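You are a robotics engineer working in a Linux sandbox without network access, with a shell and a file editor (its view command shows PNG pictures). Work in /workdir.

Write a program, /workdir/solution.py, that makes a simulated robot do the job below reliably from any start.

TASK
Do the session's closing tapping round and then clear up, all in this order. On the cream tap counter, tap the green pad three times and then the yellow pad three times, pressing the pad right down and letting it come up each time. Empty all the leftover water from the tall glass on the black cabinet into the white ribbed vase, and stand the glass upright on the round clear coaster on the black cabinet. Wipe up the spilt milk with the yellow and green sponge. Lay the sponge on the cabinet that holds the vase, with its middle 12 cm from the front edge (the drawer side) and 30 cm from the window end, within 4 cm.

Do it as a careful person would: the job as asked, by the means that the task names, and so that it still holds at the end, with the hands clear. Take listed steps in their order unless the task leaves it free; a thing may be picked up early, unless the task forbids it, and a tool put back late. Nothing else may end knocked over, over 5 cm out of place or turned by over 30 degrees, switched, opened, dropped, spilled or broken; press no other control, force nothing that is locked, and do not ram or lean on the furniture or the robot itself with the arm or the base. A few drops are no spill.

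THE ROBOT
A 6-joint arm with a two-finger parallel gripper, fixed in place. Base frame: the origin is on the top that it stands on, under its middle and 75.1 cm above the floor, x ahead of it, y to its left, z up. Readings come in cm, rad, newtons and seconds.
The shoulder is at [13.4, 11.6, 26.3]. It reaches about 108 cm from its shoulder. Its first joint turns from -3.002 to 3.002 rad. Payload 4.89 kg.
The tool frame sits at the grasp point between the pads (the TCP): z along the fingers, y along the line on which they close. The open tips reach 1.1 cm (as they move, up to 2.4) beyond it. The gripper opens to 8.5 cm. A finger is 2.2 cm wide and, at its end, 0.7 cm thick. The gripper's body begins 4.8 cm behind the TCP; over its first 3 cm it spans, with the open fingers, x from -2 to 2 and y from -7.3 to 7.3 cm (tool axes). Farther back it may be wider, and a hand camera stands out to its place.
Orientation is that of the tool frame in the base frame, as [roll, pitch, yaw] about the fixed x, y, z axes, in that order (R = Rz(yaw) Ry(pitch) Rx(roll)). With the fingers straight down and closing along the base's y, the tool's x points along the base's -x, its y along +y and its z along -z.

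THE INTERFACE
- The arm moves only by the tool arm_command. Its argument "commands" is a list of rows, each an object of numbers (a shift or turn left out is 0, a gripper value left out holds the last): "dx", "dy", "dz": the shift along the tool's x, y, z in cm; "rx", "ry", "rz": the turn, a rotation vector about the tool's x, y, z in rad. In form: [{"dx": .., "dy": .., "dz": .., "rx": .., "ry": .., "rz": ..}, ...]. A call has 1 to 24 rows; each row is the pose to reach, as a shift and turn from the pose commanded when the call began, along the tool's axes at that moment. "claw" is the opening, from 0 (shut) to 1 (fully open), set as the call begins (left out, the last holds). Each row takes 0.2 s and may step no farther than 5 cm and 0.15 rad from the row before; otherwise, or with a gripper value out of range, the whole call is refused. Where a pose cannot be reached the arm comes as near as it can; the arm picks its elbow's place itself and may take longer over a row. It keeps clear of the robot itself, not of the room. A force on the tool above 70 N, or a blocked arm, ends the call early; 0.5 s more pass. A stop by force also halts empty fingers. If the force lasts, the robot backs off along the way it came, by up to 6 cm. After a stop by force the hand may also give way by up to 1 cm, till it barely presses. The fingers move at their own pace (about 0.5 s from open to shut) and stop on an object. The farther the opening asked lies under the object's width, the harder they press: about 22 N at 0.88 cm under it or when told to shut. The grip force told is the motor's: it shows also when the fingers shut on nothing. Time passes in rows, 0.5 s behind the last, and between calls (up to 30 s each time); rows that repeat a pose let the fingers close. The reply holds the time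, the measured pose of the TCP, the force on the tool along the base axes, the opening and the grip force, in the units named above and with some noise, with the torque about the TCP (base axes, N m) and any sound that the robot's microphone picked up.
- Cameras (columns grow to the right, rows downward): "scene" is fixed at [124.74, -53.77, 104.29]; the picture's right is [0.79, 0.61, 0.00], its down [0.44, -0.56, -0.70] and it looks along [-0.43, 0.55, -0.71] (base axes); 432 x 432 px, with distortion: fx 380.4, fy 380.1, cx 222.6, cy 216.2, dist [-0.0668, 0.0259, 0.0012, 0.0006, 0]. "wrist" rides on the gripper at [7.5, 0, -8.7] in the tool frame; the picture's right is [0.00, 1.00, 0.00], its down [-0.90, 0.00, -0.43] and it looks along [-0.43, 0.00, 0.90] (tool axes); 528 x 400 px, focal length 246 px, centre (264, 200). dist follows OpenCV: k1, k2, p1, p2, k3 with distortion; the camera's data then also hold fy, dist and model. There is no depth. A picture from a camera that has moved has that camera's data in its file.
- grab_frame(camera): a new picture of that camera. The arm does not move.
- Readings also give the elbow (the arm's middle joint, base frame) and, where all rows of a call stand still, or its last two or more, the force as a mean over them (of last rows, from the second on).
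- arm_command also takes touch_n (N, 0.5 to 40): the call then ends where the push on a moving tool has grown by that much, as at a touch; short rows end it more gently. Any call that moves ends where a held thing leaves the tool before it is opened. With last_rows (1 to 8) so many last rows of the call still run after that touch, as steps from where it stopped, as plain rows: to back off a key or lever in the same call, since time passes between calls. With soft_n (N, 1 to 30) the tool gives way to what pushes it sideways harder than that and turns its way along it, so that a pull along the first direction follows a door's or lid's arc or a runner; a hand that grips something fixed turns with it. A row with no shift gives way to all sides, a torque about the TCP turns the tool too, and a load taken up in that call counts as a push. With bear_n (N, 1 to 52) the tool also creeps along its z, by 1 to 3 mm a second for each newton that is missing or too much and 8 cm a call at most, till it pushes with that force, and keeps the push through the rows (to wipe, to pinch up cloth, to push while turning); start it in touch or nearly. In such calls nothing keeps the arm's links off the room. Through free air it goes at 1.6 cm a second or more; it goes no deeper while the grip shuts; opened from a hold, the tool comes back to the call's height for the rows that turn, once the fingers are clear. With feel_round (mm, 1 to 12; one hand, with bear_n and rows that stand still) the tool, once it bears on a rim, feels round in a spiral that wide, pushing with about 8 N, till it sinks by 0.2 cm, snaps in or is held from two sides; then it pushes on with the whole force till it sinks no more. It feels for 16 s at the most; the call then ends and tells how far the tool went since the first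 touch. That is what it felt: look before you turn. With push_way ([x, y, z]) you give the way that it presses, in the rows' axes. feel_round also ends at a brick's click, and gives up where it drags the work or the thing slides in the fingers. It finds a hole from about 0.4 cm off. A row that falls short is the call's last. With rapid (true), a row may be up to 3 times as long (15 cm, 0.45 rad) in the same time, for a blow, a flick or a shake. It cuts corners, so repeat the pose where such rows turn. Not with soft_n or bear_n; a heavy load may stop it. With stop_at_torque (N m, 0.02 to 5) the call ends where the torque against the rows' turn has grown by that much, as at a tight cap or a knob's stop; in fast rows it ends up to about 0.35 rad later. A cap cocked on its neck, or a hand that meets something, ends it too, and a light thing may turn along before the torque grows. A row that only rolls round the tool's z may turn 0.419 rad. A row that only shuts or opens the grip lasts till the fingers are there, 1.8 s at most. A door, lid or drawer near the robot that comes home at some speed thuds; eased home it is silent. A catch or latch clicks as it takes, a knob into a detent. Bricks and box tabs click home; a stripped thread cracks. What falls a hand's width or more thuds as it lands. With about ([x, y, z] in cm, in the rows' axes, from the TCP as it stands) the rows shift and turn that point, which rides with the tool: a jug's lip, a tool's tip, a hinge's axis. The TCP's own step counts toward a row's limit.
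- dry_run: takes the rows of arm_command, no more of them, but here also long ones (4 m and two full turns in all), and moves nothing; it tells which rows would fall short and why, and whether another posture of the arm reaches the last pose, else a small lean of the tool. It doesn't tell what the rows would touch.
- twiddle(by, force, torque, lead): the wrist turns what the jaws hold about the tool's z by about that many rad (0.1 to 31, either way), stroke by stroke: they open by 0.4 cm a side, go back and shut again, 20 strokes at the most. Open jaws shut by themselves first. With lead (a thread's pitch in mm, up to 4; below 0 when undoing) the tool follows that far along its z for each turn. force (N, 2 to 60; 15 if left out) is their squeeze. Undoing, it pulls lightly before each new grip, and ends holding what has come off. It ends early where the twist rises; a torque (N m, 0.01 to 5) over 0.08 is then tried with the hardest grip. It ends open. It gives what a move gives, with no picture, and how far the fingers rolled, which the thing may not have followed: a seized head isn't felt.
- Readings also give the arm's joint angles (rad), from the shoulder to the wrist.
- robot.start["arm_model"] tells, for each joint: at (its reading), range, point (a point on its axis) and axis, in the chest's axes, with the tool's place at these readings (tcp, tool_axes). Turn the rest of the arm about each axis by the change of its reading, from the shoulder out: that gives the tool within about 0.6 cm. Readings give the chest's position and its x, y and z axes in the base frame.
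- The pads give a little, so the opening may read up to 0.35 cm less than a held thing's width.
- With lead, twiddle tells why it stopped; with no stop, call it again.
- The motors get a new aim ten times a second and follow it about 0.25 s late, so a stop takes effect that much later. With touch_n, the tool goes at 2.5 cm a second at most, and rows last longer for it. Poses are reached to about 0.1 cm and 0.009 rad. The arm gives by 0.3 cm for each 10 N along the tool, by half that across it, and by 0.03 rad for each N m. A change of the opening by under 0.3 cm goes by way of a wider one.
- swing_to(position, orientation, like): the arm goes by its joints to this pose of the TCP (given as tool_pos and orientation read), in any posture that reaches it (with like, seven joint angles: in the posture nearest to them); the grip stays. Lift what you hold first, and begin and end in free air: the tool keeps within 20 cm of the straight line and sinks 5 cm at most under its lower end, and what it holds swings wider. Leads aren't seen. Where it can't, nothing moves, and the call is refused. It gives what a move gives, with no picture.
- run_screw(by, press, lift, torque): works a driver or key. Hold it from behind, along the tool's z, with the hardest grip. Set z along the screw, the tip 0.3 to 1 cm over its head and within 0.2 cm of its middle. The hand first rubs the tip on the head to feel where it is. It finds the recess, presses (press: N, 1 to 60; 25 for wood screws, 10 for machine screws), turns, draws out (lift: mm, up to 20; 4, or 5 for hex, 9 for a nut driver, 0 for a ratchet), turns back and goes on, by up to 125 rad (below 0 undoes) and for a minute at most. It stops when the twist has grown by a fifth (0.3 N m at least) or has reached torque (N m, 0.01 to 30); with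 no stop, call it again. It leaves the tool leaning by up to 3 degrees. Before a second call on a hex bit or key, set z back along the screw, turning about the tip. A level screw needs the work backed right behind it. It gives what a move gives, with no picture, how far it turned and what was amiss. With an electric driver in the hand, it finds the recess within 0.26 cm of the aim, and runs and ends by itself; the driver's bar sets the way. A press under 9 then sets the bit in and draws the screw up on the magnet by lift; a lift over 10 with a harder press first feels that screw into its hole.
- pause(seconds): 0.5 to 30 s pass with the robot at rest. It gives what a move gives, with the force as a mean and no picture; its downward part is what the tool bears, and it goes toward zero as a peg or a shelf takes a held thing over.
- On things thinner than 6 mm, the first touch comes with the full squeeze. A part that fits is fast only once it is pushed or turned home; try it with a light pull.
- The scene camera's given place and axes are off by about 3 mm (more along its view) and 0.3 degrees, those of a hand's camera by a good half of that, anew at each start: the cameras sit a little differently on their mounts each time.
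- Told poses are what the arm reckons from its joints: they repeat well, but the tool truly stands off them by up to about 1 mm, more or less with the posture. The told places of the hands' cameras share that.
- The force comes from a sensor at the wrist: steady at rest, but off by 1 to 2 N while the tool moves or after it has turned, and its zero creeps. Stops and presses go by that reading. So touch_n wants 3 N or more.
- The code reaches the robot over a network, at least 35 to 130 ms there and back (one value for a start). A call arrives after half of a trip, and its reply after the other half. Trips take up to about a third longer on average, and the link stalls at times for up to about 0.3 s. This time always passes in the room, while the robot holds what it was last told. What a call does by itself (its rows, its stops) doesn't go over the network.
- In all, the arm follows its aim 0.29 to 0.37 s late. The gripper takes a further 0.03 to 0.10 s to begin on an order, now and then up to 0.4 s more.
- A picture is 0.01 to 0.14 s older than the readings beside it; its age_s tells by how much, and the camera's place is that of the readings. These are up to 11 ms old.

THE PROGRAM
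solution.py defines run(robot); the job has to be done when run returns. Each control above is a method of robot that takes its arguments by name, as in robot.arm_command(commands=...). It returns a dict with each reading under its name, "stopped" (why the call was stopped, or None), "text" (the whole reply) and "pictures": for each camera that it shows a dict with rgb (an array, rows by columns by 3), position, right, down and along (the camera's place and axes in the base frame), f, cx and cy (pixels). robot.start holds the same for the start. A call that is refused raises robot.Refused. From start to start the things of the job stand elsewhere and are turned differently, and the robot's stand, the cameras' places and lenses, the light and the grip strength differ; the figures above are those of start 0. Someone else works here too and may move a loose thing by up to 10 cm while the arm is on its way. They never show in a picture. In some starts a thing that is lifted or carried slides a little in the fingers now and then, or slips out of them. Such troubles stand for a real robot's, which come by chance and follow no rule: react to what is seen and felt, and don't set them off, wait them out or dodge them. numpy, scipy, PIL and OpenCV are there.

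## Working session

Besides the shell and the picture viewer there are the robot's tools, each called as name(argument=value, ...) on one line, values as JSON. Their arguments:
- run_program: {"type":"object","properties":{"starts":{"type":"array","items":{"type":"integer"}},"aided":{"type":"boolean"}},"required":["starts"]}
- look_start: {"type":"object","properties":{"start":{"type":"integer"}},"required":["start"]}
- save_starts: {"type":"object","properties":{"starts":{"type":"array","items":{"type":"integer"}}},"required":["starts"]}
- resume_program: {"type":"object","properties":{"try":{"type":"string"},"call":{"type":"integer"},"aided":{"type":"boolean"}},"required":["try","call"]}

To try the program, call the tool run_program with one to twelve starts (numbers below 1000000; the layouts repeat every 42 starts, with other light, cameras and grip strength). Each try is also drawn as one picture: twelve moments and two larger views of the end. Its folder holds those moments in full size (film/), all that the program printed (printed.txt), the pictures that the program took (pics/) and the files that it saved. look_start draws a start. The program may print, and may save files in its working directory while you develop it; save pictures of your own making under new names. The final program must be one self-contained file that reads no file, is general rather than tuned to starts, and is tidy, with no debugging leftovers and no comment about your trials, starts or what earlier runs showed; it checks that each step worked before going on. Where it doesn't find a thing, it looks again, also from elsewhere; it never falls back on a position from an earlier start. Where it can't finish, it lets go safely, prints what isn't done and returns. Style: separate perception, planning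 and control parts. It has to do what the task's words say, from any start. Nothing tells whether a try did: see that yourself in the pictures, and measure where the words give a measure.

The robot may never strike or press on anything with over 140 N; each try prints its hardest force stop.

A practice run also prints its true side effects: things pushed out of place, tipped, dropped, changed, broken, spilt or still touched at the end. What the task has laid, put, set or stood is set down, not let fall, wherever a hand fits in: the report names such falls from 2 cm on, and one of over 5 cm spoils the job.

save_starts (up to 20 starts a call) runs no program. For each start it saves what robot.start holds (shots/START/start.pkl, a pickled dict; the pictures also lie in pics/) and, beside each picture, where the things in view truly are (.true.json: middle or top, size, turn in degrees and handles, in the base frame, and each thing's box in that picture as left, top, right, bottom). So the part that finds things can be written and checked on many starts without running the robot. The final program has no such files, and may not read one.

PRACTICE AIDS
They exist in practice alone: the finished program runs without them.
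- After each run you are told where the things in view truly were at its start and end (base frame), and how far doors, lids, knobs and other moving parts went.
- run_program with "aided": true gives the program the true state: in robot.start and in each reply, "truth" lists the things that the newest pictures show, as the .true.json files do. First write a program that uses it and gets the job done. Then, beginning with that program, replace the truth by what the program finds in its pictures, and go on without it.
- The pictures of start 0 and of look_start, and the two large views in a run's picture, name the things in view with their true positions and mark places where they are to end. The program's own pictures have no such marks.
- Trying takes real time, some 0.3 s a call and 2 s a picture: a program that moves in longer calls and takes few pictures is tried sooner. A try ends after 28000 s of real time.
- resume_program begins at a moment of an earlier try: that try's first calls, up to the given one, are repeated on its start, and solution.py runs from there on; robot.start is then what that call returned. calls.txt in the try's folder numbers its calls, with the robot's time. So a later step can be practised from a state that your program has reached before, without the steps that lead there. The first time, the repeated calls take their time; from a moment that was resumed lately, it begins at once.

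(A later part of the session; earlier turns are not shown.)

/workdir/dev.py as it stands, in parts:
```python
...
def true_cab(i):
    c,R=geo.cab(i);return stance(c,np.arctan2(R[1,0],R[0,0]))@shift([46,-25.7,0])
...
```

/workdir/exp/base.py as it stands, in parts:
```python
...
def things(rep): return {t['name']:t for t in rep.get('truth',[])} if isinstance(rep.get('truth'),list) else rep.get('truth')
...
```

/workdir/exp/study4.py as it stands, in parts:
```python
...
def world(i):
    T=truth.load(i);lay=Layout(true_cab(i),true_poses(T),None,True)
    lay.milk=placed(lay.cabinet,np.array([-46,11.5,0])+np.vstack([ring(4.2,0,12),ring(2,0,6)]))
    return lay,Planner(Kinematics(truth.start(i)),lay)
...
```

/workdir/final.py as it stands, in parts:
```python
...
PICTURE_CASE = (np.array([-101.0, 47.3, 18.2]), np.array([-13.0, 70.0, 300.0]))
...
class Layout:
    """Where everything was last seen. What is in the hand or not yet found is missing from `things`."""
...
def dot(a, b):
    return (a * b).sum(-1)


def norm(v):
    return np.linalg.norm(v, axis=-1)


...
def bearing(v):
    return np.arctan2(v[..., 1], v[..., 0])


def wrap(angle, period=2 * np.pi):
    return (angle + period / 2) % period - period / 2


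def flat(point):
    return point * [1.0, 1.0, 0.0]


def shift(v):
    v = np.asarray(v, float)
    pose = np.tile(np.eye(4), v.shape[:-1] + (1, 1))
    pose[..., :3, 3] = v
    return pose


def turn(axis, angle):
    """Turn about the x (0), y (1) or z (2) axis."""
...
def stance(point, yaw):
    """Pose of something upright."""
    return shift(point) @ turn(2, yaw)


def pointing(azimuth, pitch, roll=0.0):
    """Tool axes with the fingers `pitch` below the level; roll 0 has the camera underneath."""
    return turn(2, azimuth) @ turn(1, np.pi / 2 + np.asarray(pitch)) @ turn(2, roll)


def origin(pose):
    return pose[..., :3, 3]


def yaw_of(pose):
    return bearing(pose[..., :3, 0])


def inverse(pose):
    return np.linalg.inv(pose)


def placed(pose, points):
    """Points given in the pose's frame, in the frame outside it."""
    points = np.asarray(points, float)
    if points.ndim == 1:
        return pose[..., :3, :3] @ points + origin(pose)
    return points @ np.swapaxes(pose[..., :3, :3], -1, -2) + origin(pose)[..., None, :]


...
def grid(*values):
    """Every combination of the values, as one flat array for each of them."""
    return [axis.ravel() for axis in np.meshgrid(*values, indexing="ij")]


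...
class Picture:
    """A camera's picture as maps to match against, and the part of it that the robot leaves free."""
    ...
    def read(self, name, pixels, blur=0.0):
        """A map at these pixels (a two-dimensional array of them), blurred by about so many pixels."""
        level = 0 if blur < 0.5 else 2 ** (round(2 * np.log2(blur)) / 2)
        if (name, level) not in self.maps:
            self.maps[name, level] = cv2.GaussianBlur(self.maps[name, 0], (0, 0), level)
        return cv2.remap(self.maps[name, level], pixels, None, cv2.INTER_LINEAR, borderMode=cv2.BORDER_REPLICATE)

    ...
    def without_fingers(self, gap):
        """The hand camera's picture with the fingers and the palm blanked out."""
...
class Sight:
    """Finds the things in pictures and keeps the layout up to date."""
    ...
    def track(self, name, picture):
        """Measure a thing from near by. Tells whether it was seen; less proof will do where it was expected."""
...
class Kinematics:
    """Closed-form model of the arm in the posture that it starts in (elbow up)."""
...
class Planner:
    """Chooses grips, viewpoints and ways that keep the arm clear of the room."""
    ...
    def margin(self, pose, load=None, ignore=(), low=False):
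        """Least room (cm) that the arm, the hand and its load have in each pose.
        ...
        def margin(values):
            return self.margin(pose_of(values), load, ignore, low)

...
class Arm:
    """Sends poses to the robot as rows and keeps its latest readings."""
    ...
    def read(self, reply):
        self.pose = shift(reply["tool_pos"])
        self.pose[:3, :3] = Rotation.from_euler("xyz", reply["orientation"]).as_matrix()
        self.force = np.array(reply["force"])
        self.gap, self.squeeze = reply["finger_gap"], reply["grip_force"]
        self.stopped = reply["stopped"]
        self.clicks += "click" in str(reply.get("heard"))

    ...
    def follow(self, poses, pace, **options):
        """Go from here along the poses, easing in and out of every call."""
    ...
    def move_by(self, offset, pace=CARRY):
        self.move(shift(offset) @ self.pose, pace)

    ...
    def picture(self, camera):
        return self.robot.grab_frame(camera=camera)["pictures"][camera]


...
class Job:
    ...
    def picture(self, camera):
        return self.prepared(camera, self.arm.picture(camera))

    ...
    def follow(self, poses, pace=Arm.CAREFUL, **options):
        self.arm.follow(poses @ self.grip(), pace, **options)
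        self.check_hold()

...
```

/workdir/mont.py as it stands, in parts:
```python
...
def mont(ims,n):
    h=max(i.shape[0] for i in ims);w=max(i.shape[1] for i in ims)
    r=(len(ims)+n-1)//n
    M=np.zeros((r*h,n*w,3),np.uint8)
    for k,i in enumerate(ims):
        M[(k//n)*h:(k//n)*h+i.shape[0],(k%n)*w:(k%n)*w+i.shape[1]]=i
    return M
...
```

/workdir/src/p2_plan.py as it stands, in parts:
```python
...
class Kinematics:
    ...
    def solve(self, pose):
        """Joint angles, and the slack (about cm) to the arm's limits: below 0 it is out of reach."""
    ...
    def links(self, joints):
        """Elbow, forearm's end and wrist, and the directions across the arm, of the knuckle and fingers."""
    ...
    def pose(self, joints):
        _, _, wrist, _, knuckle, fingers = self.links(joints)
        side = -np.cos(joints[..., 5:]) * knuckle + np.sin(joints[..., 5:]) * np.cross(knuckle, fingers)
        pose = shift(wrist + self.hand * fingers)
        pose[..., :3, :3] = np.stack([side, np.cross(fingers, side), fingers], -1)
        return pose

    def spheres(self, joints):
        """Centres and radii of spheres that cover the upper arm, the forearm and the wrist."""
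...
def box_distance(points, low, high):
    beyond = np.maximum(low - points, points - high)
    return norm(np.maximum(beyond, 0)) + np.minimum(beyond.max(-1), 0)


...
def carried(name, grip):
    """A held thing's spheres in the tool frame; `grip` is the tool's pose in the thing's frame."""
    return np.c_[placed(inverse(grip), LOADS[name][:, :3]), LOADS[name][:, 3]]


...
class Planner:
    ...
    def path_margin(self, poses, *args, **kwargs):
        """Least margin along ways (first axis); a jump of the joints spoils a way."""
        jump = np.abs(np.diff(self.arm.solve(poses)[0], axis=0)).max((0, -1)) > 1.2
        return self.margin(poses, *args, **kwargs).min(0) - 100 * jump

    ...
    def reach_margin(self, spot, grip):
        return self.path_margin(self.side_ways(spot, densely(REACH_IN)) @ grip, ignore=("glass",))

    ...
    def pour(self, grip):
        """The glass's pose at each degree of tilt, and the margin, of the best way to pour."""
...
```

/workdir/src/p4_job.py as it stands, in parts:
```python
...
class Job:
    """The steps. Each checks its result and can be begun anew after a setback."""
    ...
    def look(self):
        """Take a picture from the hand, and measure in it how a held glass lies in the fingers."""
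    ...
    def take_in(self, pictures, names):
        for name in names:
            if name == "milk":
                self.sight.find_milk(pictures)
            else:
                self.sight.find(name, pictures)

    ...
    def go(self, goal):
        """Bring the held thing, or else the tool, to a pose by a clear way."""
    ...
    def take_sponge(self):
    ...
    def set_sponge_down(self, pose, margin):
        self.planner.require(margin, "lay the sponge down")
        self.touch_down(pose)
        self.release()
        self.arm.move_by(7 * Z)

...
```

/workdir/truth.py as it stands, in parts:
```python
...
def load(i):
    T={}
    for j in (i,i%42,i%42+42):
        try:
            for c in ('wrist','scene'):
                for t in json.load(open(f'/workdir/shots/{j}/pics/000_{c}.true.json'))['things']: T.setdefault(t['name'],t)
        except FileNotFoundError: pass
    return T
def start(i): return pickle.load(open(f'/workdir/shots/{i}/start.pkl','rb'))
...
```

resume_program(try="019_start65", call=99, aided=true)

```text
start 65: the program ran to its end; ended at 246 s after 60 calls; force stops 0; side effects: none; picture: runs/025_start65/film.png
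truly, at the start (base frame, cm): green tapping pad middle [43.2, -4.0, 4.2], slid to -0.0 (shut 0.0, open 0.6); yellow tapping pad middle [50.2, -4.0, 4.3], slid to -0.0 (shut 0.0, open 0.6); tall glass middle [71.7, -1.6, 7.9], turned -87.0 degrees; ribbed vase middle [100.2, 17.3, 13.6], turned -97.0 degrees; glass coaster middle [44.1, 25.6, 0.5], turned -164.0 degrees; sponge middle [104.2, -2.0, 1.6]; right cabinet top top [82.9, 13.0, 0.0], turned 0.0 degrees
truly, at the end (base frame, cm): green tapping pad middle [43.2, -4.0, 4.2], slid to -0.0 (shut 0.0, open 0.6); tall glass middle [44.0, 25.8, 8.4], turned -52.0 degrees; ribbed vase middle [100.2, 17.3, 13.6], turned -97.0 degrees; sponge middle [92.1, -3.0, 1.6]; red tapping pad middle [57.2, -4.0, 4.3], slid to -0.0 (shut 0.0, open 0.6); right cabinet upper drawer middle [82.9, 7.0, -22.7], slid to 0.0 (shut 0.0, open 40.0); tap counter middle [50.2, 0.0, 1.8], turned 0.0 degrees
truly, parts that move: green tapping pad slides from 0 (shut) to 6 (open) mm: -0 at the start, -0 to -0 on the way, -0 at the end; yellow tapping pad slides from 0 (shut) to 6 (open) mm: -0 at the start, -0 to -0 on the way, -0 at the end; right cabinet upper drawer slides from 0 (shut) to 400 (open) mm: 0 at the start, 0 to 0 on the way, 0 at the end; zero button slides from 0 (shut) to 6 (open) mm: -0 at the start, -0 to -0 on the way, -0 at the end; red tapping pad slides from 0 (shut) to 6 (open) mm: -0 at the start, -0 to -0 on the way, -0 at the end
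0 gap 4.8 7.0 skew,pitch [21. 48.  0.] rel [-0.8 -0.1  0.9] (np.float64(0.2005261538948887), np.float64(0.0021807912897570383))
0:7/5 1 gap 3.81 10.4 skew,pitch [21. 68. -5.] rel [-0.5 -0.1  1.1] (np.float64(0.4382659071801158), np.float64(0.009428056872840308))
1:10/8 2 gap 3.55 0.1 skew,pitch [-19.  58. -11.] rel [-0.9  0.4  0.8] (np.float64(5.611066129387556), np.float64(0.4222522562654359))
2:0/2 3 gap 3.76 10.5 skew,pitch [ 19.  58. -12.] rel [-0.5 -0.   1.1] (np.float64(0.3284175758210996), np.float64(0.007979437305349163))
3:10/7 4 gap 3.6 0.0 skew,pitch [-20.  58.  -4.] rel [-0.8 -0.1  0.9] (np.float64(5.553274213262019), np.float64(0.3076983471057723))
4:0/2 5 gap 3.76 9.9 skew,pitch [20. 48. -6.] rel [-0.6  0.1  1. ] (np.float64(0.39050900746437717), np.float64(0.002246384489168855))
5:10/6 6 gap 3.6 0.0 skew,pitch [-24.  68.  -4.] rel [-0.2 -0.1  1.2] (np.float64(5.652866931964754), np.float64(0.4315525234069917))
6:0/2 all fine
```

```bash
cd /workdir && cat > solution.py <<'EOF'
def run(robot):
    r=robot.arm_command(commands=[{}]*5,claw=0.42);print(r['text'])
EOF
```

```text
(no output)
```

resume_program(try="019_start65", call=99)

```text
start 65: the program ran to its end; ended at 164 s after 1 calls; force stops 0; side effects: the physics blew up; cab middle upper is still touched; cab middle lower is still touched; paper ream is still touched; wall back is still touched; sponge is still touched; picture: runs/026_start65/film.png
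truly, at the start (base frame, cm): green tapping pad middle [43.2, -4.0, 4.2], slid to -0.0 (shut 0.0, open 0.6); yellow tapping pad middle [50.2, -4.0, 4.3], slid to -0.0 (shut 0.0, open 0.6); tall glass middle [71.7, -1.6, 7.9], turned -87.0 degrees; ribbed vase middle [100.2, 17.3, 13.6], turned -97.0 degrees; glass coaster middle [44.1, 25.6, 0.5], turned -164.0 degrees; sponge middle [104.2, -2.0, 1.6]; right cabinet top top [82.9, 13.0, 0.0], turned 0.0 degrees
truly, parts that move: green tapping pad slides from 0 (shut) to 6 (open) mm: -0 at the start, -0 to -0 on the way, -0 at the end; yellow tapping pad slides from 0 (shut) to 6 (open) mm: -0 at the start, -0 to -0 on the way, -0 at the end; right cabinet upper drawer slides from 0 (shut) to 400 (open) mm: 0 at the start, 0 to 0 on the way, 0 at the end
clock: 163.6
tool_pos: [66.21, -18.77, 19.15]
orientation: [2.827, -1.08, -1.768]
force: [-48516.1, -59154.1, -53722.2]
mean force: [-2143.75, -6421.49, 1693.13]
wrist_torque: [-11683.32, 9528.17, -9048.33]
finger_gap: 0.0
grip_force: 76.5
joint angles: [-0.405, 1.321, 0.0, 0.705, 3.683, 3.431, 2.667]
elbow: [43.91, -15.99, 36.79]
chest position: [-10.02, 40.09, -48.79]
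chest axes: [[1.0, 0.0002, 0.0007], [-0.0001, 1.0, -0.0036], [-0.0007, 0.0036, 1.0]]
stopped in row 1: the simulation cannot go on; the commanded pose is now the measured one
```

resume_program(try="019_start61", call=103)

```text
start 61: the program ran to its end; ended at 165 s after 1 calls; force stops 1, the hardest at 636 N; side effects: sponge was dropped, not set down; sponge was laid on the spill, not wiped over it; sponge was let fall 65 cm into its place; picture: runs/027_start61/film.png
truly, at the start (base frame, cm): green tapping pad middle [20.5, -33.2, 4.2], slid to -0.0 (shut 0.0, open 0.6); yellow tapping pad middle [25.5, -38.2, 4.2], slid to -0.0 (shut 0.0, open 0.6); tall glass middle [54.4, -36.0, 7.9], turned -24.0 degrees; ribbed vase middle [82.0, -63.5, 13.6], turned 131.0 degrees; glass coaster middle [62.2, -27.6, 0.5], turned -30.0 degrees; sponge middle [70.1, -81.4, 1.6]; right cabinet top top [60.8, -49.4, 0.0], turned -45.0 degrees
truly, at the end (base frame, cm): green tapping pad middle [20.5, -33.2, 4.2], slid to -0.0 (shut 0.0, open 0.6); yellow tapping pad middle [25.5, -38.2, 4.2], slid to -0.0 (shut 0.0, open 0.6); tall glass middle [62.3, -27.7, 8.4], turned -19.0 degrees; ribbed vase middle [82.0, -63.5, 13.6], turned 131.0 degrees; sponge middle [93.6, -106.2, -55.8]; right cabinet top top [60.8, -49.4, 0.0], turned -45.0 degrees
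truly, parts that move: green tapping pad slides from 0 (shut) to 6 (open) mm: -0 at the start, -0 to -0 on the way, -0 at the end; yellow tapping pad slides from 0 (shut) to 6 (open) mm: -0 at the start, -0 to -0 on the way, -0 at the end; right cabinet upper drawer slides from 0 (shut) to 400 (open) mm: 0 at the start, 0 to 0 on the way, 0 at the end
clock: 165.1
tool_pos: [65.7, -88.03, 12.6]
orientation: [2.499, -0.722, 0.285]
force: [-1.3, 0.7, 0.0]
mean force: [-2.97, 4.38, 4.8]
wrist_torque: [-0.04, -0.15, 0.06]
finger_gap: 0.0
grip_force: 0.0
joint angles: [-1.213, 1.56, 0.0, 0.185, 2.56, 1.066, 2.115]
elbow: [21.51, -39.6, 26.7]
joints allow a turn about the tool's z of: [0.873, -5.061]
chest position: [0.01, -0.01, 26.31]
chest axes: [[1.0, 0.0, -0.0001], [0.0, 1.0, 0.0], [0.0001, 0.0, 1.0]]
stops so far: 1, the hardest at 636 N
stopped in row 1: the force on the tool passed its limit at 636 N (the readings are from after the stop); the commanded pose is now the measured one
```

```bash
cd /workdir && cat > exp/grips.py <<'EOF'

def run(robot):
    A=Arm(robot);lay=Layout(shift([128.9,-12.7,0]),{},None,True);S=Sight(lay);rng=np.random.default_rng(SEED)
    P=Planner(Kinematics(robot.start),lay)
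    A.move_by(6*Z)
    lay.things['sponge']=stance([104.2,-2.0,0],0.0)
    home=np.array([98.,-2,0]);out=[]
    for n in range(COUNT):
        if not S.track('sponge',Picture(A.picture('wrist')).without_fingers(A.gap)): print('not seen');return
        sp=lay.things['sponge'];sp=stance(origin(sp),wrap(yaw_of(sp),np.pi))
        for _ in range(100):
            skew=np.radians(SKEW+rng.normal()*2) if n else 0.35;pitch=np.radians(rng.choice(PITCH) if n else 48)
            g=shift([rng.normal()*.3,rng.normal()*.3,2.8])@turn(2,skew)@pointing(0.0,pitch,np.pi)
            pick=sp@g
            goal=stance(home,0.45-skew+rng.normal()*.05)@g
            if P.margin(pick,None,('sponge',),True)>0.3 and P.margin(goal,None,('sponge',),True)>0.3: break
        else: print('no pose');return
        A.follow(np.array([shift(6*Z)@pick,pick]),Arm.FAST)
        k=0
        for c in (STEPS if n else (0.85,0.75,0.65,0.55)):
            A.read(robot.arm_command(commands=[{}]*(2 if len(STEPS)>1 else 4),claw=c));k=max(k,norm(A.force))
            if A.stopped: print(*out);print(n,'STOP',c,np.degrees([skew,pitch]).round(),A.stopped);return
        out.append('%.0f/%.0f'%(A.squeeze,k))
        try:
            A.follow(np.array([shift(2*Z)@pick,shift(2*Z)@goal,shift(0.2*Z)@goal]),Arm.CARRY)
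        except Setback as e: print(*out);print(n,'STOP carry',e);return
        A.read(robot.arm_command(commands=[{}]*3,claw=1.0));A.move_by(6*Z,Arm.FAST)
        lay.things['sponge']=stance(home,0.0)
    print(*out,'all fine')
EOF
mk(){ (cat final.py; echo "$1"; cat exp/grips.py) > solution.py; }; mk "SEED,COUNT,SKEW,PITCH,STEPS=2,50,20,(48,),(0.42,)"
```

```text
(no output)
```

resume_program(try="019_start65", call=99)

```text
start 65: the program ran to its end; ended at 236 s after 43 calls; force stops 0; side effects: the physics blew up; cab middle upper is still touched; cab middle lower is still touched; paper ream is still touched; wall back is still touched; sponge was laid on the spill, not wiped over it; picture: runs/028_start65/film.png
truly, at the start (base frame, cm): green tapping pad middle [43.2, -4.0, 4.2], slid to -0.0 (shut 0.0, open 0.6); yellow tapping pad middle [50.2, -4.0, 4.3], slid to -0.0 (shut 0.0, open 0.6); tall glass middle [71.7, -1.6, 7.9], turned -87.0 degrees; ribbed vase middle [100.2, 17.3, 13.6], turned -97.0 degrees; glass coaster middle [44.1, 25.6, 0.5], turned -164.0 degrees; sponge middle [104.2, -2.0, 1.6]; right cabinet top top [82.9, 13.0, 0.0], turned 0.0 degrees
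truly, parts that move: green tapping pad slides from 0 (shut) to 6 (open) mm: -0 at the start, -0 to -0 on the way, -0 at the end; yellow tapping pad slides from 0 (shut) to 6 (open) mm: -0 at the start, -0 to -0 on the way, -0 at the end; right cabinet upper drawer slides from 0 (shut) to 400 (open) mm: 0 at the start, 0 to 0 on the way, 0 at the end; zero button slides from 0 (shut) to 6 (open) mm: -0 at the start, -0 to -0 on the way, -0 at the end
7/5 9/6 10/6 10/7 10/7 10/7
6 STOP 0.42 [21. 48.] stopped in row 1: the simulation cannot go on; the commanded pose is now the measured one
```

```bash
cd /workdir && mk(){ (cat final.py; echo "$1"; cat exp/grips.py) > solution.py; }; mk "SEED,COUNT,SKEW,PITCH,STEPS=3,50,20,(48,),(0.9,0.82,0.74,0.66,0.58,0.5,0.42)"
```

```text
(no output)
```

resume_program(try="019_start65", call=99)

```text
start 65: the program ran to its end; ended at 862 s after 452 calls; force stops 1, the hardest at 468 N; side effects: vase was pushed out of place; picture: runs/029_start65/film.png
truly, at the start (base frame, cm): green tapping pad middle [43.2, -4.0, 4.2], slid to -0.0 (shut 0.0, open 0.6); yellow tapping pad middle [50.2, -4.0, 4.3], slid to -0.0 (shut 0.0, open 0.6); tall glass middle [71.7, -1.6, 7.9], turned -87.0 degrees; ribbed vase middle [100.2, 17.3, 13.6], turned -97.0 degrees; glass coaster middle [44.1, 25.6, 0.5], turned -164.0 degrees; sponge middle [104.2, -2.0, 1.6]; right cabinet top top [82.9, 13.0, 0.0], turned 0.0 degrees
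truly, at the end (base frame, cm): green tapping pad middle [43.2, -4.0, 4.2], slid to -0.0 (shut 0.0, open 0.6); tall glass middle [44.0, 25.8, 8.4], turned -52.0 degrees; ribbed vase middle [100.7, 21.3, 13.6], turned -130.0 degrees; sponge middle [91.3, 4.0, 1.6]; right cabinet upper drawer middle [82.9, 7.0, -22.7], slid to 0.0 (shut 0.0, open 40.0)
truly, parts that move: green tapping pad slides from 0 (shut) to 6 (open) mm: -0 at the start, -0 to -0 on the way, -0 at the end; yellow tapping pad slides from 0 (shut) to 6 (open) mm: -0 at the start, -0 to -0 on the way, -0 at the end; right cabinet upper drawer slides from 0 (shut) to 400 (open) mm: 0 at the start, 0 to 0 on the way, 0 at the end; zero button slides from 0 (shut) to 6 (open) mm: -0 at the start, -0 to -0 on the way, -0 at the end
8/8 10/6 8/10 10/7 10/6 10/6 10/7 10/6 10/7 10/6 10/6 9/7 11/6 10/7 10/12 10/7 10/8 10/7 9/7 10/6 10/6 10/7 10/6 10/6 10/6 10/5 10/6 10/8 10/8 10/7 10/6 10/6 10/6 10/6 10/6 10/6 9/6 10/7
37 STOP carry stopped in row 6: the force on the tool passed its limit at 468 N (the readings are from after the stop); the commanded pose is now the measured one
```

```bash
cd /workdir && cat > exp/grips.py <<'EOF'

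def run(robot):
    J=Job(robot);A,lay,S,P=J.arm,J.layout,J.sight,J.planner
    T={t['name']:t for t in robot.start['truth']}
    c=T['right cabinet top'];lay.cabinet=stance(c['top'],np.radians(c['yaw']))@shift([46,-25.7,0])
    SKEW,PITCH,STEPS=CONFIG[round(T['sponge']['centre'][0]*10)];print(SKEW,PITCH,STEPS)
    rng=np.random.default_rng(5)
    J.take_in([J.picture('scene'),J.look()],('vase','counter','sponge'))
    lay.things['glass']=shift(flat(np.array(T['tall glass']['centre'])));lay.surveyed=True
    home=placed(lay.cabinet,[-32,11,0]);out=[]
    J.take_sponge();J.set_sponge_down(stance(home,0.45-np.radians(SKEW)),1)
    J.go(shift(7*Z)@stance(home,0.45)@shift(2.8*Z)@pointing(0.0,0.85,np.pi))
    for n in range(COUNT):
        if not S.track('sponge',Picture(A.picture('wrist')).without_fingers(A.gap)): print('not seen');break
        sp=lay.things['sponge'];sp=stance(origin(sp),wrap(yaw_of(sp),np.pi))
        for _ in range(100):
            skew=np.radians(SKEW+rng.normal()*2);pitch=np.radians(rng.choice(PITCH))
            g=shift([rng.normal()*.3,rng.normal()*.3,2.8])@turn(2,skew)@pointing(0.0,pitch,np.pi)
            pick=sp@g
            goal=stance(home,0.45-skew+rng.normal()*.05)@g
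            if P.margin(pick,None,('sponge',),True)>0.3 and P.margin(goal,None,('sponge',),True)>0.3: break
        else: print('no pose');break
        A.follow(np.array([shift(6*Z)@pick,pick]),Arm.FAST)
        k=0
        for c in STEPS:
            A.read(robot.arm_command(commands=[{}]*(1 if len(STEPS)>1 else 4),claw=c));k=max(k,norm(A.force))
            if A.stopped: print(*out);print(n,'STOP',c,np.degrees([skew,pitch]).round(),A.stopped);return
        out.append('%.0f/%.0f'%(A.squeeze,k))
        try:
            A.follow(np.array([shift(2*Z)@pick,shift(2*Z)@goal,shift(0.2*Z)@goal]),Arm.CARRY)
        except Setback as e: print(*out);print(n,'STOP carry',e);return
        A.read(robot.arm_command(commands=[{}]*3,claw=1.0));A.move_by(6*Z,Arm.FAST)
        lay.things['sponge']=stance(home,0.0)
    print(*out[:12],len(out),'all fine')
EOF
./py -c "
import truth
for i in (4,7,14,15,16,24,28,30,33): print(i,truth.load(i)['sponge']['centre'],'right cabinet top' in [t['name'] for c in ('wrist','scene') for t in __import__('json').load(open(f'shots/{i}/pics/000_{c}.true.json'))['things']])"
```

```text
4 [103.1, -1.4, 1.6] True
7 [103.8, 0.7, 1.6] True
14 [106.5, -1.1, 1.6] False
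15 [98.7, -0.8, 1.6] True
16 [108.2, -0.2, 1.6] True
24 [95.5, -2.1, 1.6] True
28 [102.6, -3.6, 1.6] True
30 [103.0, -4.0, 1.6] True
33 [103.4, -0.6, 1.6] True
```

```bash
cd /workdir && (cat final.py; echo "COUNT=80;CONFIG={1031:(0,(48,58,68),(0.42,)),1038:(20,(48,),(0.62,)),1026:(10,(48,58),(0.42,)),1030:(0,(48,),(0.8,0.68,0.58,0.5))}"; cat exp/grips.py) > solution.py
```

```text
(no output)
```

run_program(starts=[4,7,28,30], aided=true)

```text
start 4: the program ran to its end; ended at 865 s after 498 calls; force stops 0; side effects: none; picture: runs/030_start4/film.png
truly, at the start (base frame, cm): green tapping pad middle [43.6, -4.0, 4.3], slid to -0.0 (shut 0.0, open 0.6); yellow tapping pad middle [50.6, -4.0, 4.3], slid to -0.0 (shut 0.0, open 0.6); tall glass middle [69.5, 8.8, 7.9], turned -110.0 degrees; ribbed vase middle [102.1, 17.9, 13.6], turned 0.0 degrees; glass coaster middle [50.1, 21.0, 0.5], turned 83.0 degrees; sponge middle [103.1, -1.4, 1.6]; right cabinet top top [82.9, 13.0, 0.0], turned 0.0 degrees
truly, at the end (base frame, cm): green tapping pad middle [43.6, -4.0, 4.3], slid to -0.0 (shut 0.0, open 0.6); tall glass middle [69.5, 8.8, 7.9], turned -110.0 degrees; ribbed vase middle [102.1, 17.9, 13.6], turned 0.0 degrees; glass coaster middle [50.1, 21.0, 0.5], turned 83.0 degrees; sponge middle [97.2, -1.8, 1.6]; right cabinet upper drawer middle [82.9, 7.0, -22.7], slid to 0.0 (shut 0.0, open 40.0); zero button middle [55.9, 2.8, 4.2], slid to -0.0 (shut 0.0, open 0.6)
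truly, parts that move: green tapping pad slides from 0 (shut) to 6 (open) mm: -0 at the start, -0 to -0 on the way, -0 at the end; yellow tapping pad slides from 0 (shut) to 6 (open) mm: -0 at the start, -0 to -0 on the way, -0 at the end; right cabinet upper drawer slides from 0 (shut) to 400 (open) mm: 0 at the start, 0 to 0 on the way, 0 at the end; red tapping pad slides from 0 (shut) to 6 (open) mm: -0 at the start, -0 to -0 on the way, -0 at the end; zero button slides from 0 (shut) to 6 (open) mm: -0 at the start, -0 to -0 on the way, -0 at the end
0 (48, 58, 68) (0.42,)
10/12 10/11 10/12 10/12 9/11 9/12 9/11 9/11 9/13 10/11 10/11 9/12 80 all fine

start 7: the program ran to its end; ended at 332 s after 193 calls; force stops 0; side effects: none; picture: runs/030_start7/film.png
truly, at the start (base frame, cm): green tapping pad middle [45.6, -4.0, 4.3], slid to -0.0 (shut 0.0, open 0.6); yellow tapping pad middle [52.6, -4.0, 4.3], slid to -0.0 (shut 0.0, open 0.6); tall glass middle [61.6, 29.2, 7.9], turned -65.0 degrees; ribbed vase middle [104.1, 17.9, 13.6], turned 0.0 degrees; glass coaster middle [45.4, 25.0, 0.5], turned 68.0 degrees; sponge middle [103.8, 0.7, 1.6]; right cabinet top top [82.9, 13.0, 0.0], turned 0.0 degrees
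truly, at the end (base frame, cm): green tapping pad middle [45.6, -4.0, 4.3], slid to -0.0 (shut 0.0, open 0.6); yellow tapping pad middle [52.6, -4.0, 4.3], slid to -0.0 (shut 0.0, open 0.6); tall glass middle [61.6, 29.2, 7.9], turned -65.0 degrees; ribbed vase middle [104.1, 17.9, 13.6], turned 0.0 degrees; glass coaster middle [45.4, 25.0, 0.5], turned 68.0 degrees; sponge middle [97.2, 1.5, 3.3]; right cabinet upper drawer middle [82.9, 7.0, -22.7], slid to 0.0 (shut 0.0, open 40.0); red tapping pad middle [59.6, -4.0, 4.3], slid to -0.0 (shut 0.0, open 0.6); zero button middle [57.9, 2.8, 4.2], slid to -0.0 (shut 0.0, open 0.6); tap counter middle [52.6, 0.0, 1.8], turned 0.0 degrees
truly, parts that move: green tapping pad slides from 0 (shut) to 6 (open) mm: -0 at the start, -0 to -0 on the way, -0 at the end; yellow tapping pad slides from 0 (shut) to 6 (open) mm: -0 at the start, -0 to -0 on the way, -0 at the end; red tapping pad slides from 0 (shut) to 6 (open) mm: -0 at the start, -0 to -0 on the way, -0 at the end; zero button slides from 0 (shut) to 6 (open) mm: -0 at the start, -0 to -0 on the way, -0 at the end; right cabinet upper drawer slides from 0 (shut) to 400 (open) mm: 0 at the start, 0 to 0 on the way, 0 at the end
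20 (48,) (0.62,)
not seen
4/5 6/6 5/6 5/6 5/6 5/5 6/6 6/5 6/6 5/5 5/5 5/6 29 all fine

start 28: the program ran to its end; ended at 869 s after 497 calls; force stops 0; side effects: none; picture: runs/030_start28/film.png
truly, at the start (base frame, cm): green tapping pad middle [44.2, -4.0, 4.3], slid to -0.0 (shut 0.0, open 0.6); yellow tapping pad middle [51.2, -4.0, 4.3], slid to -0.0 (shut 0.0, open 0.6); tall glass middle [72.1, 27.3, 7.9], turned 110.0 degrees; ribbed vase middle [102.6, 17.9, 13.6], turned 0.0 degrees; glass coaster middle [60.0, 25.1, 0.5], turned -141.0 degrees; sponge middle [102.6, -3.6, 1.6]; right cabinet top top [82.9, 13.0, 0.0], turned 0.0 degrees
truly, at the end (base frame, cm): green tapping pad middle [44.2, -4.0, 4.3], slid to -0.0 (shut 0.0, open 0.6); tall glass middle [72.1, 27.3, 7.9], turned 110.0 degrees; ribbed vase middle [102.6, 17.9, 13.6], turned 0.0 degrees; glass coaster middle [60.0, 25.1, 0.5], turned -141.0 degrees; sponge middle [97.3, -1.7, 1.6]; right cabinet top top [82.9, 13.0, 0.0], turned 0.0 degrees; right cabinet upper drawer middle [82.9, 7.0, -22.7], slid to 0.0 (shut 0.0, open 40.0); zero button middle [56.5, 2.8, 4.2], slid to -0.0 (shut 0.0, open 0.6)
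truly, parts that move: green tapping pad slides from 0 (shut) to 6 (open) mm: -0 at the start, -0 to -0 on the way, -0 at the end; yellow tapping pad slides from 0 (shut) to 6 (open) mm: -0 at the start, -0 to -0 on the way, -0 at the end; right cabinet upper drawer slides from 0 (shut) to 400 (open) mm: 0 at the start, 0 to 0 on the way, 0 at the end; red tapping pad slides from 0 (shut) to 6 (open) mm: -0 at the start, -0 to -0 on the way, -0 at the end; zero button slides from 0 (shut) to 6 (open) mm: -0 at the start, -0 to -0 on the way, -0 at the end
10 (48, 58) (0.42,)
10/5 10/6 10/5 10/5 10/6 9/5 10/5 10/6 9/6 9/5 9/5 9/5 80 all fine

start 30: the program ran to its end; ended at 959 s after 737 calls; force stops 0; side effects: none; picture: runs/030_start30/film.png
truly, at the start (base frame, cm): green tapping pad middle [42.3, -4.0, 4.1], slid to -0.0 (shut 0.0, open 0.6); yellow tapping pad middle [49.3, -4.0, 4.2], slid to -0.0 (shut 0.0, open 0.6); tall glass middle [71.9, 25.0, 7.9], turned 38.0 degrees; ribbed vase middle [106.2, 18.1, 13.6], turned 85.0 degrees; glass coaster middle [49.6, 19.0, 0.5], turned -112.0 degrees; sponge middle [103.0, -4.0, 1.6]; right cabinet top top [82.9, 13.0, 0.0], turned 0.0 degrees
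truly, at the end (base frame, cm): green tapping pad middle [42.3, -4.0, 4.1], slid to -0.0 (shut 0.0, open 0.6); yellow tapping pad middle [49.3, -4.0, 4.2], slid to -0.0 (shut 0.0, open 0.6); tall glass middle [71.9, 25.0, 7.9], turned 38.0 degrees; ribbed vase middle [106.2, 18.1, 13.6], turned 85.0 degrees; glass coaster middle [49.6, 19.0, 0.5], turned -112.0 degrees; sponge middle [97.2, -2.4, 1.6]; right cabinet top top [82.9, 13.0, 0.0], turned 0.0 degrees; right cabinet upper drawer middle [82.9, 7.0, -22.7], slid to 0.0 (shut 0.0, open 40.0); zero button middle [54.6, 2.8, 4.2], slid to -0.0 (shut 0.0, open 0.6)
truly, parts that move: green tapping pad slides from 0 (shut) to 6 (open) mm: -0 at the start, -0 to -0 on the way, -0 at the end; yellow tapping pad slides from 0 (shut) to 6 (open) mm: -0 at the start, -0 to -0 on the way, -0 at the end; right cabinet upper drawer slides from 0 (shut) to 400 (open) mm: 0 at the start, 0 to 0 on the way, 0 at the end; red tapping pad slides from 0 (shut) to 6 (open) mm: -0 at the start, -0 to -0 on the way, -0 at the end; zero button slides from 0 (shut) to 6 (open) mm: -0 at the start, -0 to -0 on the way, -0 at the end
0 (48,) (0.8, 0.68, 0.58, 0.5)
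7/4 7/4 8/4 8/4 7/4 8/5 7/3 8/4 8/4 8/5 7/4 5/4 80 all fine
```

```bash
cd /workdir && cat > exp/study5.py <<'EOF'
from dev import *
from exp.study4 import world
for i in range(42):
    lay,P=world(i);lay.things['glass']=lay.things['coaster']
    flip, along, skew, side, pitch, roll = grid([0, np.pi], [0, -1.2, -2.4], np.radians([0,-5,5, -10, 10,-15,15, -20, 20]), np.radians([0, -8, 8, -15, 15]),np.radians([90, 78, 68, 58, 48, 40,33]), [0, np.pi])
    picks = lay.things["sponge"] @ turn(2, flip) @ shift(along[:, None] * X + 2.8 * Z) @ turn(2, skew) @ turn(0, side) @ pointing(0.0, pitch, roll)
    m=P.path_margin(shift(np.array([6.0, 0.0])[:, None, None] * Z) @ picks, None, ("sponge",), True)
    ok=m>0.3
    f=lambda s:'%.0f'%np.degrees(np.abs(skew[s]).min()) if s.any() else '--'
    sp=lay.things['sponge'];d=origin(sp)-P.arm.shoulder
    print(i,'r %.0f rel yaw %.0f'%(norm(d[:2]),np.degrees(wrap(yaw_of(sp)-bearing(d),np.pi))),'min skew: centre,level',f(ok&(along==0)&(side==0)),'centre',f(ok&(along==0)),'-1.2',f(ok&(along>-2)),'any',f(ok))
EOF
time ./py exp/study5.py | grep -v "centre,level 0 "
```

```text
1 r 104 rel yaw -38 min skew: centre,level 10 centre 0 -1.2 0 any 0
3 r 101 rel yaw -40 min skew: centre,level 5 centre 0 -1.2 0 any 0
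10 r 103 rel yaw 65 min skew: centre,level -- centre 10 -1.2 10 any 5
14 r 101 rel yaw -22 min skew: centre,level 10 centre 0 -1.2 0 any 0
15 r 93 rel yaw -58 min skew: centre,level 5 centre 0 -1.2 0 any 0
17 r 98 rel yaw 78 min skew: centre,level 15 centre 0 -1.2 0 any 0
18 r 96 rel yaw -39 min skew: centre,level -- centre 0 -1.2 0 any 0
19 r 104 rel yaw 70 min skew: centre,level -- centre 20 -1.2 20 any 15
20 r 99 rel yaw 77 min skew: centre,level 20 centre 0 -1.2 0 any 0
22 r 94 rel yaw -66 min skew: centre,level 15 centre 0 -1.2 0 any 0
32 r 93 rel yaw 87 min skew: centre,level 10 centre 0 -1.2 0 any 0
34 r 100 rel yaw -70 min skew: centre,level -- centre 0 -1.2 0 any 0
35 r 97 rel yaw -64 min skew: centre,level -- centre 0 -1.2 0 any 0
38 r 93 rel yaw 87 min skew: centre,level 5 centre 0 -1.2 0 any 0
40 r 105 rel yaw 63 min skew: centre,level -- centre -- -1.2 20 any 20
real	0m9.782s
user	0m9.024s
sys	0m0.789s
```

```bash
cd /workdir && cat > exp/t_lean.py <<'EOF'
from dev import *
import pickle,glob
np.set_printoptions(precision=2,suppress=True,linewidth=160)
for r in sorted(glob.glob('runs/01[349]_*')):
    i=int(r.split('start')[1])
    try: L=pickle.load(open(r+'/log.pkl','rb'))
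    except FileNotFoundError: continue
    ls=[l for l in L if l['tag']=='empty_glass/approach' and l['name']=='wrist']
    l=ls[0] if len(ls)<3 or i==60 else ls[-2]
    k=[n for n,x in enumerate(L) if x is l][0]
    lay=Layout(**L[k+1]['layout']);K=Kinematics(truth.start(i%42));P=Planner(K,lay);grip=l['held']['grip']
    way,m=P.pour(grip);j,sl=K.solve(way@grip);C=inverse(true_cab(i%42))
    c,rad=K.spheres(j)[2];d=box_distance(placed(C,c),*PICTURE_CASE)-rad
    g=K.links(j[115]);w=inverse(C)[:3,1]
    print(i,'margin %.1f'%m,'housing gaps',d.min(0),'wall dir',np.array([dot(v,w) for v in g[3:]]),'slack min %.1f at %d'%(sl.min(),sl.argmin()),j[sl.argmin()])
EOF
./py exp/t_lean.py; grep -n "^7[0-9] \|^8[0-9] " runs/019_start82/calls.txt; python3 -c "
import pickle;s=pickle.load(open('/workdir/shots/40/start.pkl','rb'));print(s['arm_model']['range'])"
```

```text
7 margin 1.7 housing gaps [16.92 10.52  3.6   4.06  2.36] wall dir [ 0.99  0.05 -0.63] slack min 8.1 at 0 [-0.32  0.76  1.55  3.25  0.75  2.65]
8 margin 1.6 housing gaps [17.18 10.71  3.69  4.3   2.71] wall dir [ 0.99  0.03 -0.62] slack min 9.6 at 0 [-0.41  0.71  1.64  3.21  0.68  2.55]
9 margin 0.7 housing gaps [23.48 17.    9.96 10.62  9.59] wall dir [ 1.    0.02 -0.28] slack min 0.9 at 115 [0.08 1.4  0.17 2.86 1.93 1.02]
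10 margin 0.1 housing gaps [26.75 20.25 13.16 13.94 13.14] wall dir [ 1.    0.   -0.18] slack min 1.4 at 115 [0.04 1.43 0.21 3.09 1.79 1.06]
11 margin 0.9 housing gaps [16.94 10.48  3.48  4.    2.57] wall dir [ 1.    0.04 -0.48] slack min 7.1 at 0 [-0.35  0.9   1.19  2.74  0.53  2.3 ]
13 margin -0.0 housing gaps [25.99 19.5  12.41 13.18 12.37] wall dir [ 1.    0.   -0.19] slack min 1.2 at 115 [0.04 1.43 0.2  3.1  1.8  1.05]
19 margin 1.2 housing gaps [20.73 14.23  7.12  7.93  6.8 ] wall dir [ 1.   -0.   -0.42] slack min 6.8 at 0 [-1.22  0.84  1.27  2.6   0.51  2.11]
25 margin 0.2 housing gaps [20.87 14.38  7.27  8.08  6.98] wall dir [ 1.   -0.   -0.41] slack min 6.4 at 0 [-1.23  0.78  1.41  2.67  0.49  2.11]
34 margin 0.6 housing gaps [22.87 16.4   9.34 10.09  9.05] wall dir [ 1.    0.01 -0.34] slack min 1.2 at 115 [0.08 1.44 0.2  3.12 2.   1.08]
40 margin 0.7 housing gaps [27.24 20.74 13.65 14.43 13.66] wall dir [ 1.    0.   -0.17] slack min 1.2 at 48 [-0.12  1.31  0.2   2.37  1.21  1.88]
41 margin 1.5 housing gaps [16.67 10.21  3.17  3.91  2.47] wall dir [ 0.99  0.01 -0.6 ] slack min 6.7 at 0 [-1.12  0.7   1.63  3.29  0.9   2.72]
56 margin 1.6 housing gaps [16.44 10.05  3.14  3.58  1.87] wall dir [ 0.99  0.05 -0.62] slack min 8.2 at 0 [-0.32  0.74  1.58  3.25  0.75  2.64]
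57 margin 1.6 housing gaps [21.55 15.09  8.07  8.69  7.45] wall dir [ 0.99  0.03 -0.4 ] slack min 7.1 at 0 [-0.36  0.76  1.48  2.88  0.53  2.28]
59 margin 1.3 housing gaps [21.24 14.78  7.75  8.39  7.13] wall dir [ 0.99  0.02 -0.42] slack min 4.6 at 115 [0.1  1.31 0.39 3.03 2.1  1.08]
60 margin 1.3 housing gaps [16.09  9.7   2.79  3.24  1.53] wall dir [ 0.99  0.05 -0.63] slack min 7.4 at 115 [0.17 1.25 0.49 3.   2.42 1.2 ]
61 margin 0.7 housing gaps [21.89 15.39  8.28  9.09  8.07] wall dir [ 1.   -0.   -0.36] slack min 8.8 at 0 [-1.2   0.85  1.3   2.9   0.63  2.44]
62 margin 1.4 housing gaps [17.07 10.66  3.73  4.2   2.51] wall dir [ 0.99  0.05 -0.62] slack min 8.3 at 0 [-0.32  0.78  1.52  3.22  0.75  2.64]
67 margin 1.3 housing gaps [21.11 14.61  7.5   8.32  7.23] wall dir [ 1.  -0.  -0.4] slack min 6.1 at 0 [-1.26  0.72  1.5   2.67  0.47  2.07]
71 margin 1.5 housing gaps [22.27 15.8   8.77  9.43  8.19] wall dir [ 1.    0.02 -0.42] slack min 7.0 at 115 [0.09 1.26 0.48 3.08 2.09 1.08]
82 margin -0.1 housing gaps [25.75 19.26 12.17 12.92 12.06] wall dir [ 1.    0.01 -0.21] slack min 0.9 at 115 [0.05 1.43 0.17 2.98 1.83 1.04]
70:70 96.3 s grab_frame
71:71 101.8 s arm_command
72:72 101.8 s grab_frame
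73:73 102.9 s arm_command
74:74 105.0 s pause
75:75 108.1 s arm_command
76:76 111.7 s pause
77:77 111.8 s grab_frame
78:78 115.9 s arm_command
79:79 118.0 s pause
80:80 118.9 s arm_command
81:81 119.0 s grab_frame
82:82 122.0 s arm_command
83:83 123.9 s arm_command
84:84 127.9 s arm_command
85:85 131.8 s arm_command
86:86 135.8 s arm_command
87:87 141.3 s arm_command
88:88 142.9 s arm_command
89:89 144.9 s arm_command
[[-2.96706, 2.96706], [-1.65806, 1.95477], [0.0, 0.0], [0.03491, 2.86234], [-1.15192, 4.76475], [-2.96706, 2.96706], [-3.05433, 3.05433]]
```

```bash
cd /workdir && cat > exp/study6.py <<'EOF'
from dev import *
from exp.study4 import world
np.set_printoptions(precision=2,suppress=True,linewidth=160)
K=Kinematics(truth.start(25));print(origin(K.pose(np.array([-0.763, 0.934, 1.077, 3.161, 2.222, 1.347])))-[71.17, -63.97, 36.09])
K=Kinematics(truth.start(19));print(origin(K.pose(np.array([-1.213, 1.56, 0.185, 2.56, 1.066, 2.115])))-[65.7, -88.03, 12.6])
for i in (9,10,13,40,29,37,19,3,11):
    lay,P=world(i);gl=origin(lay.things['glass']);o='%2d'%i
    for h,p in ((9.5,24),(10.5,24),(9.5,18),(10.5,18),(11.5,18),(10.5,12),(11.5,12),(12.5,12)):
        grip=shift([0,0,h])@pointing(0.0,np.radians(p),np.pi)
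        o+=' | %g,%d: %4.1f %4.1f %4.1f'%(h,p,P.reach_margin(gl,grip).max(),P.reach_margin(origin(lay.things['coaster']),grip).max(),P.pour(grip)[1])
    print(o)
lay,P=world(40);grip=shift([0,0,9.5])@pointing(0.0,np.radians(24),np.pi);lay.things.pop('glass')
w,m=P.pour(grip);j,sl=P.arm.solve(w@grip)
print('slack',sl[::5]);print('all',P.margin(w@grip,carried('glass',grip))[::5]);print('no load',P.margin(w@grip)[::5])
EOF
time ./py exp/study6.py
```

```text
[-0.06 -0.04  0.01]
[ 0.02 -0.01  0.12]
 9 | 9.5,24:  3.4  2.7  0.0 | 10.5,24:  3.3  2.6  0.7 | 9.5,18:  3.5  2.8  1.2 | 10.5,18:  3.4  2.8  0.8 | 11.5,18:  3.4  2.7  1.3 | 10.5,12:  3.4  2.9  0.8 | 11.5,12:  3.4  2.9  1.1 | 12.5,12:  3.4  2.8  1.3
10 | 9.5,24:  3.3  2.4  0.0 | 10.5,24:  3.3  2.7  0.6 | 9.5,18:  3.3  1.5  0.7 | 10.5,18:  3.3  2.4  0.9 | 11.5,18:  3.3  2.9  1.2 | 10.5,12:  3.4  1.5  0.8 | 11.5,12:  3.4  2.3  1.0 | 12.5,12:  3.4  3.0  1.3
13 | 9.5,24:  3.4  2.6  0.5 | 10.5,24:  3.4  2.6  0.4 | 9.5,18:  3.4  2.7  1.3 | 10.5,18:  3.4  2.7  1.4 | 11.5,18:  3.3  2.6  1.2 | 10.5,12:  3.5  2.8  0.8 | 11.5,12:  3.5  2.8  1.1 | 12.5,12:  3.4  2.8  1.3
40 | 9.5,24:  3.4  2.5  0.5 | 10.5,24:  3.4  2.5  0.4 | 9.5,18:  3.4  2.7  1.3 | 10.5,18:  3.4  2.7  1.4 | 11.5,18:  3.4  2.6  1.2 | 10.5,12:  3.5  3.0  0.8 | 11.5,12:  3.4  2.9  1.1 | 12.5,12:  3.3  2.9  1.3
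29 | 9.5,24:  3.3  2.7  0.8 | 10.5,24:  3.2  2.7  1.0 | 9.5,18:  3.3  2.9  1.6 | 10.5,18:  3.3  2.8  1.6 | 11.5,18:  3.2  2.8  1.0 | 10.5,12:  3.4  3.0  1.1 | 11.5,12:  3.4  3.0  1.5 | 12.5,12:  3.3  2.9  1.6
37 | 9.5,24:  2.4  3.2  0.6 | 10.5,24:  2.3  3.2  0.7 | 9.5,18:  2.5  3.2  1.3 | 10.5,18:  2.4  3.2  0.7 | 11.5,18:  2.4  3.2  0.7 | 10.5,12:  2.1  3.3  0.7 | 11.5,12:  2.0  3.3  0.7 | 12.5,12:  1.9  3.2  0.7
19 | 9.5,24:  3.2  3.1  1.3 | 10.5,24:  3.1  3.1  0.7 | 9.5,18:  3.2  3.3  1.3 | 10.5,18:  3.2  3.2  0.7 | 11.5,18:  3.2  3.2  0.7 | 10.5,12:  3.3  3.3  0.8 | 11.5,12:  3.2  3.3  0.9 | 12.5,12:  3.2  3.2  1.0
 3 | 9.5,24:  2.8  3.3  1.1 | 10.5,24:  2.7  3.3  0.9 | 9.5,18:  2.7  3.4  1.5 | 10.5,18:  2.8  3.4  1.1 | 11.5,18:  2.8  3.3  1.2 | 10.5,12:  1.6  3.4  1.2 | 11.5,12:  1.4  3.4  1.6 | 12.5,12:  1.3  3.3  1.6
11 | 9.5,24:  3.4  2.7  0.8 | 10.5,24:  3.4  2.7  1.2 | 9.5,18:  3.4  2.9  1.2 | 10.5,18:  3.4  2.8  1.2 | 11.5,18:  3.3  2.8  0.9 | 10.5,12:  3.5  3.0  1.2 | 11.5,12:  3.5  2.9  1.4 | 12.5,12:  3.3  2.9  1.5
slack [ 7.8   8.83  9.82 10.78 11.69 12.58 10.61  7.29  4.79  2.27  1.18  2.22  3.18  3.99  4.63  5.13  5.47  5.56  5.47  5.2   4.74  4.11  3.31  2.38]
all [1.06 0.74 0.63 0.6  0.66 0.66 0.7  0.84 1.   0.68 0.6  0.76 0.92 1.17 1.47 1.76 2.04 2.45 2.84 3.2  3.54 3.66 3.31 2.38]
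no load [3.2  3.22 3.24 3.26 3.29 2.93 2.13 1.42 1.   0.68 0.6  0.76 0.92 1.17 1.47 1.76 2.04 2.45 2.84 3.2  3.54 3.66 3.31 2.38]
real	0m20.558s
user	0m19.169s
sys	0m1.455s
```

```bash
cd /workdir && sed -n 13,30p runs/019_start57/calls.txt; python3 - <<'EOF'
import pickle,cv2,mont
L=pickle.load(open('runs/019_start57/log.pkl','rb'))
print([(i,l['tag'],l['name']) for i,l in enumerate(L[:14])])
for n in ('green tapping pad','yellow tapping pad','red tapping pad','tap counter'): print([l['truth'].get(n,{}).get('centre') for l in L[9:27:3]])
print(L[9]['truth']['green tapping pad'],L[9]['pose'].round(2))
cv2.imwrite('tmp/a.png',mont.mont([L[i]['cam']['rgb'][...,::-1] for i in (8,9,10)],3))
EOF
```

```text
13 20.2 s arm_command
14 20.3 s grab_frame
15 25.9 s arm_command
16 26.0 s grab_frame
17 27.6 s arm_command
18 30.8 s arm_command
19 32.6 s arm_command
20 32.7 s grab_frame
21 32.9 s grab_frame
22 34.4 s arm_command
23 34.5 s grab_frame
24 36.2 s arm_command
25 39.4 s arm_command
26 41.1 s arm_command
27 41.2 s grab_frame
28 41.4 s grab_frame
29 41.6 s grab_frame
30 43.3 s arm_command
[(0, 'survey/survey', 'scene'), (1, 'survey/survey', 'wrist'), (2, 'survey/survey', 'wrist'), (3, 'survey/survey', 'scene'), (4, 'survey/survey', 'wrist'), (5, 'survey/survey', 'scene'), (6, 'survey/survey', 'wrist'), (7, 'survey/survey', 'scene'), (8, 'tap/approach', 'scene'), (9, 'tap/approach', 'wrist'), (10, 'tap', 'wrist'), (11, 'tap/approach', 'scene'), (12, 'tap/approach', 'wrist'), (13, 'tap', 'wrist')]
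[[41.9, -4.0, 4.1], [41.9, -4.0, 4.1], [41.9, -4.0, 4.1], [41.9, -4.0, 4.1], [41.9, -4.0, 4.1], [41.9, -4.0, 4.1]]
[[48.9, -4.0, 4.2], [48.9, -4.0, 4.2], [48.9, -4.0, 4.2], [48.9, -4.0, 4.2], [48.9, -4.0, 4.2], [48.9, -4.0, 4.2]]
[[55.9, -4.0, 4.2], [55.9, -4.0, 4.2], [55.9, -4.0, 4.2], [55.9, -4.0, 4.2], [55.9, -4.0, 4.2], [55.9, -4.0, 4.2]]
[[49.0, 0.0, 1.7], [49.0, 0.0, 1.7], [49.0, 0.0, 1.7], [49.0, 0.0, 1.7], [49.0, 0.0, 1.7], [49.0, 0.0, 1.7]]
{'name': 'green tapping pad', 'centre': [41.9, -4.0, 4.1], 'handles': [[41.9, -4.0, 4.7]], 'moves': 'slides', 'axis': [0.01, 0.0, -1.0], 'now': -0.0, 'shut_open': [0.0, 0.6]} [[-0.000e+00  1.000e+00  1.000e-02  4.233e+01]
 [ 1.000e+00  0.000e+00  0.000e+00 -4.650e+00]
 [-0.000e+00  1.000e-02 -1.000e+00  1.203e+01]
 [ 0.000e+00  0.000e+00  0.000e+00  1.000e+00]]
```

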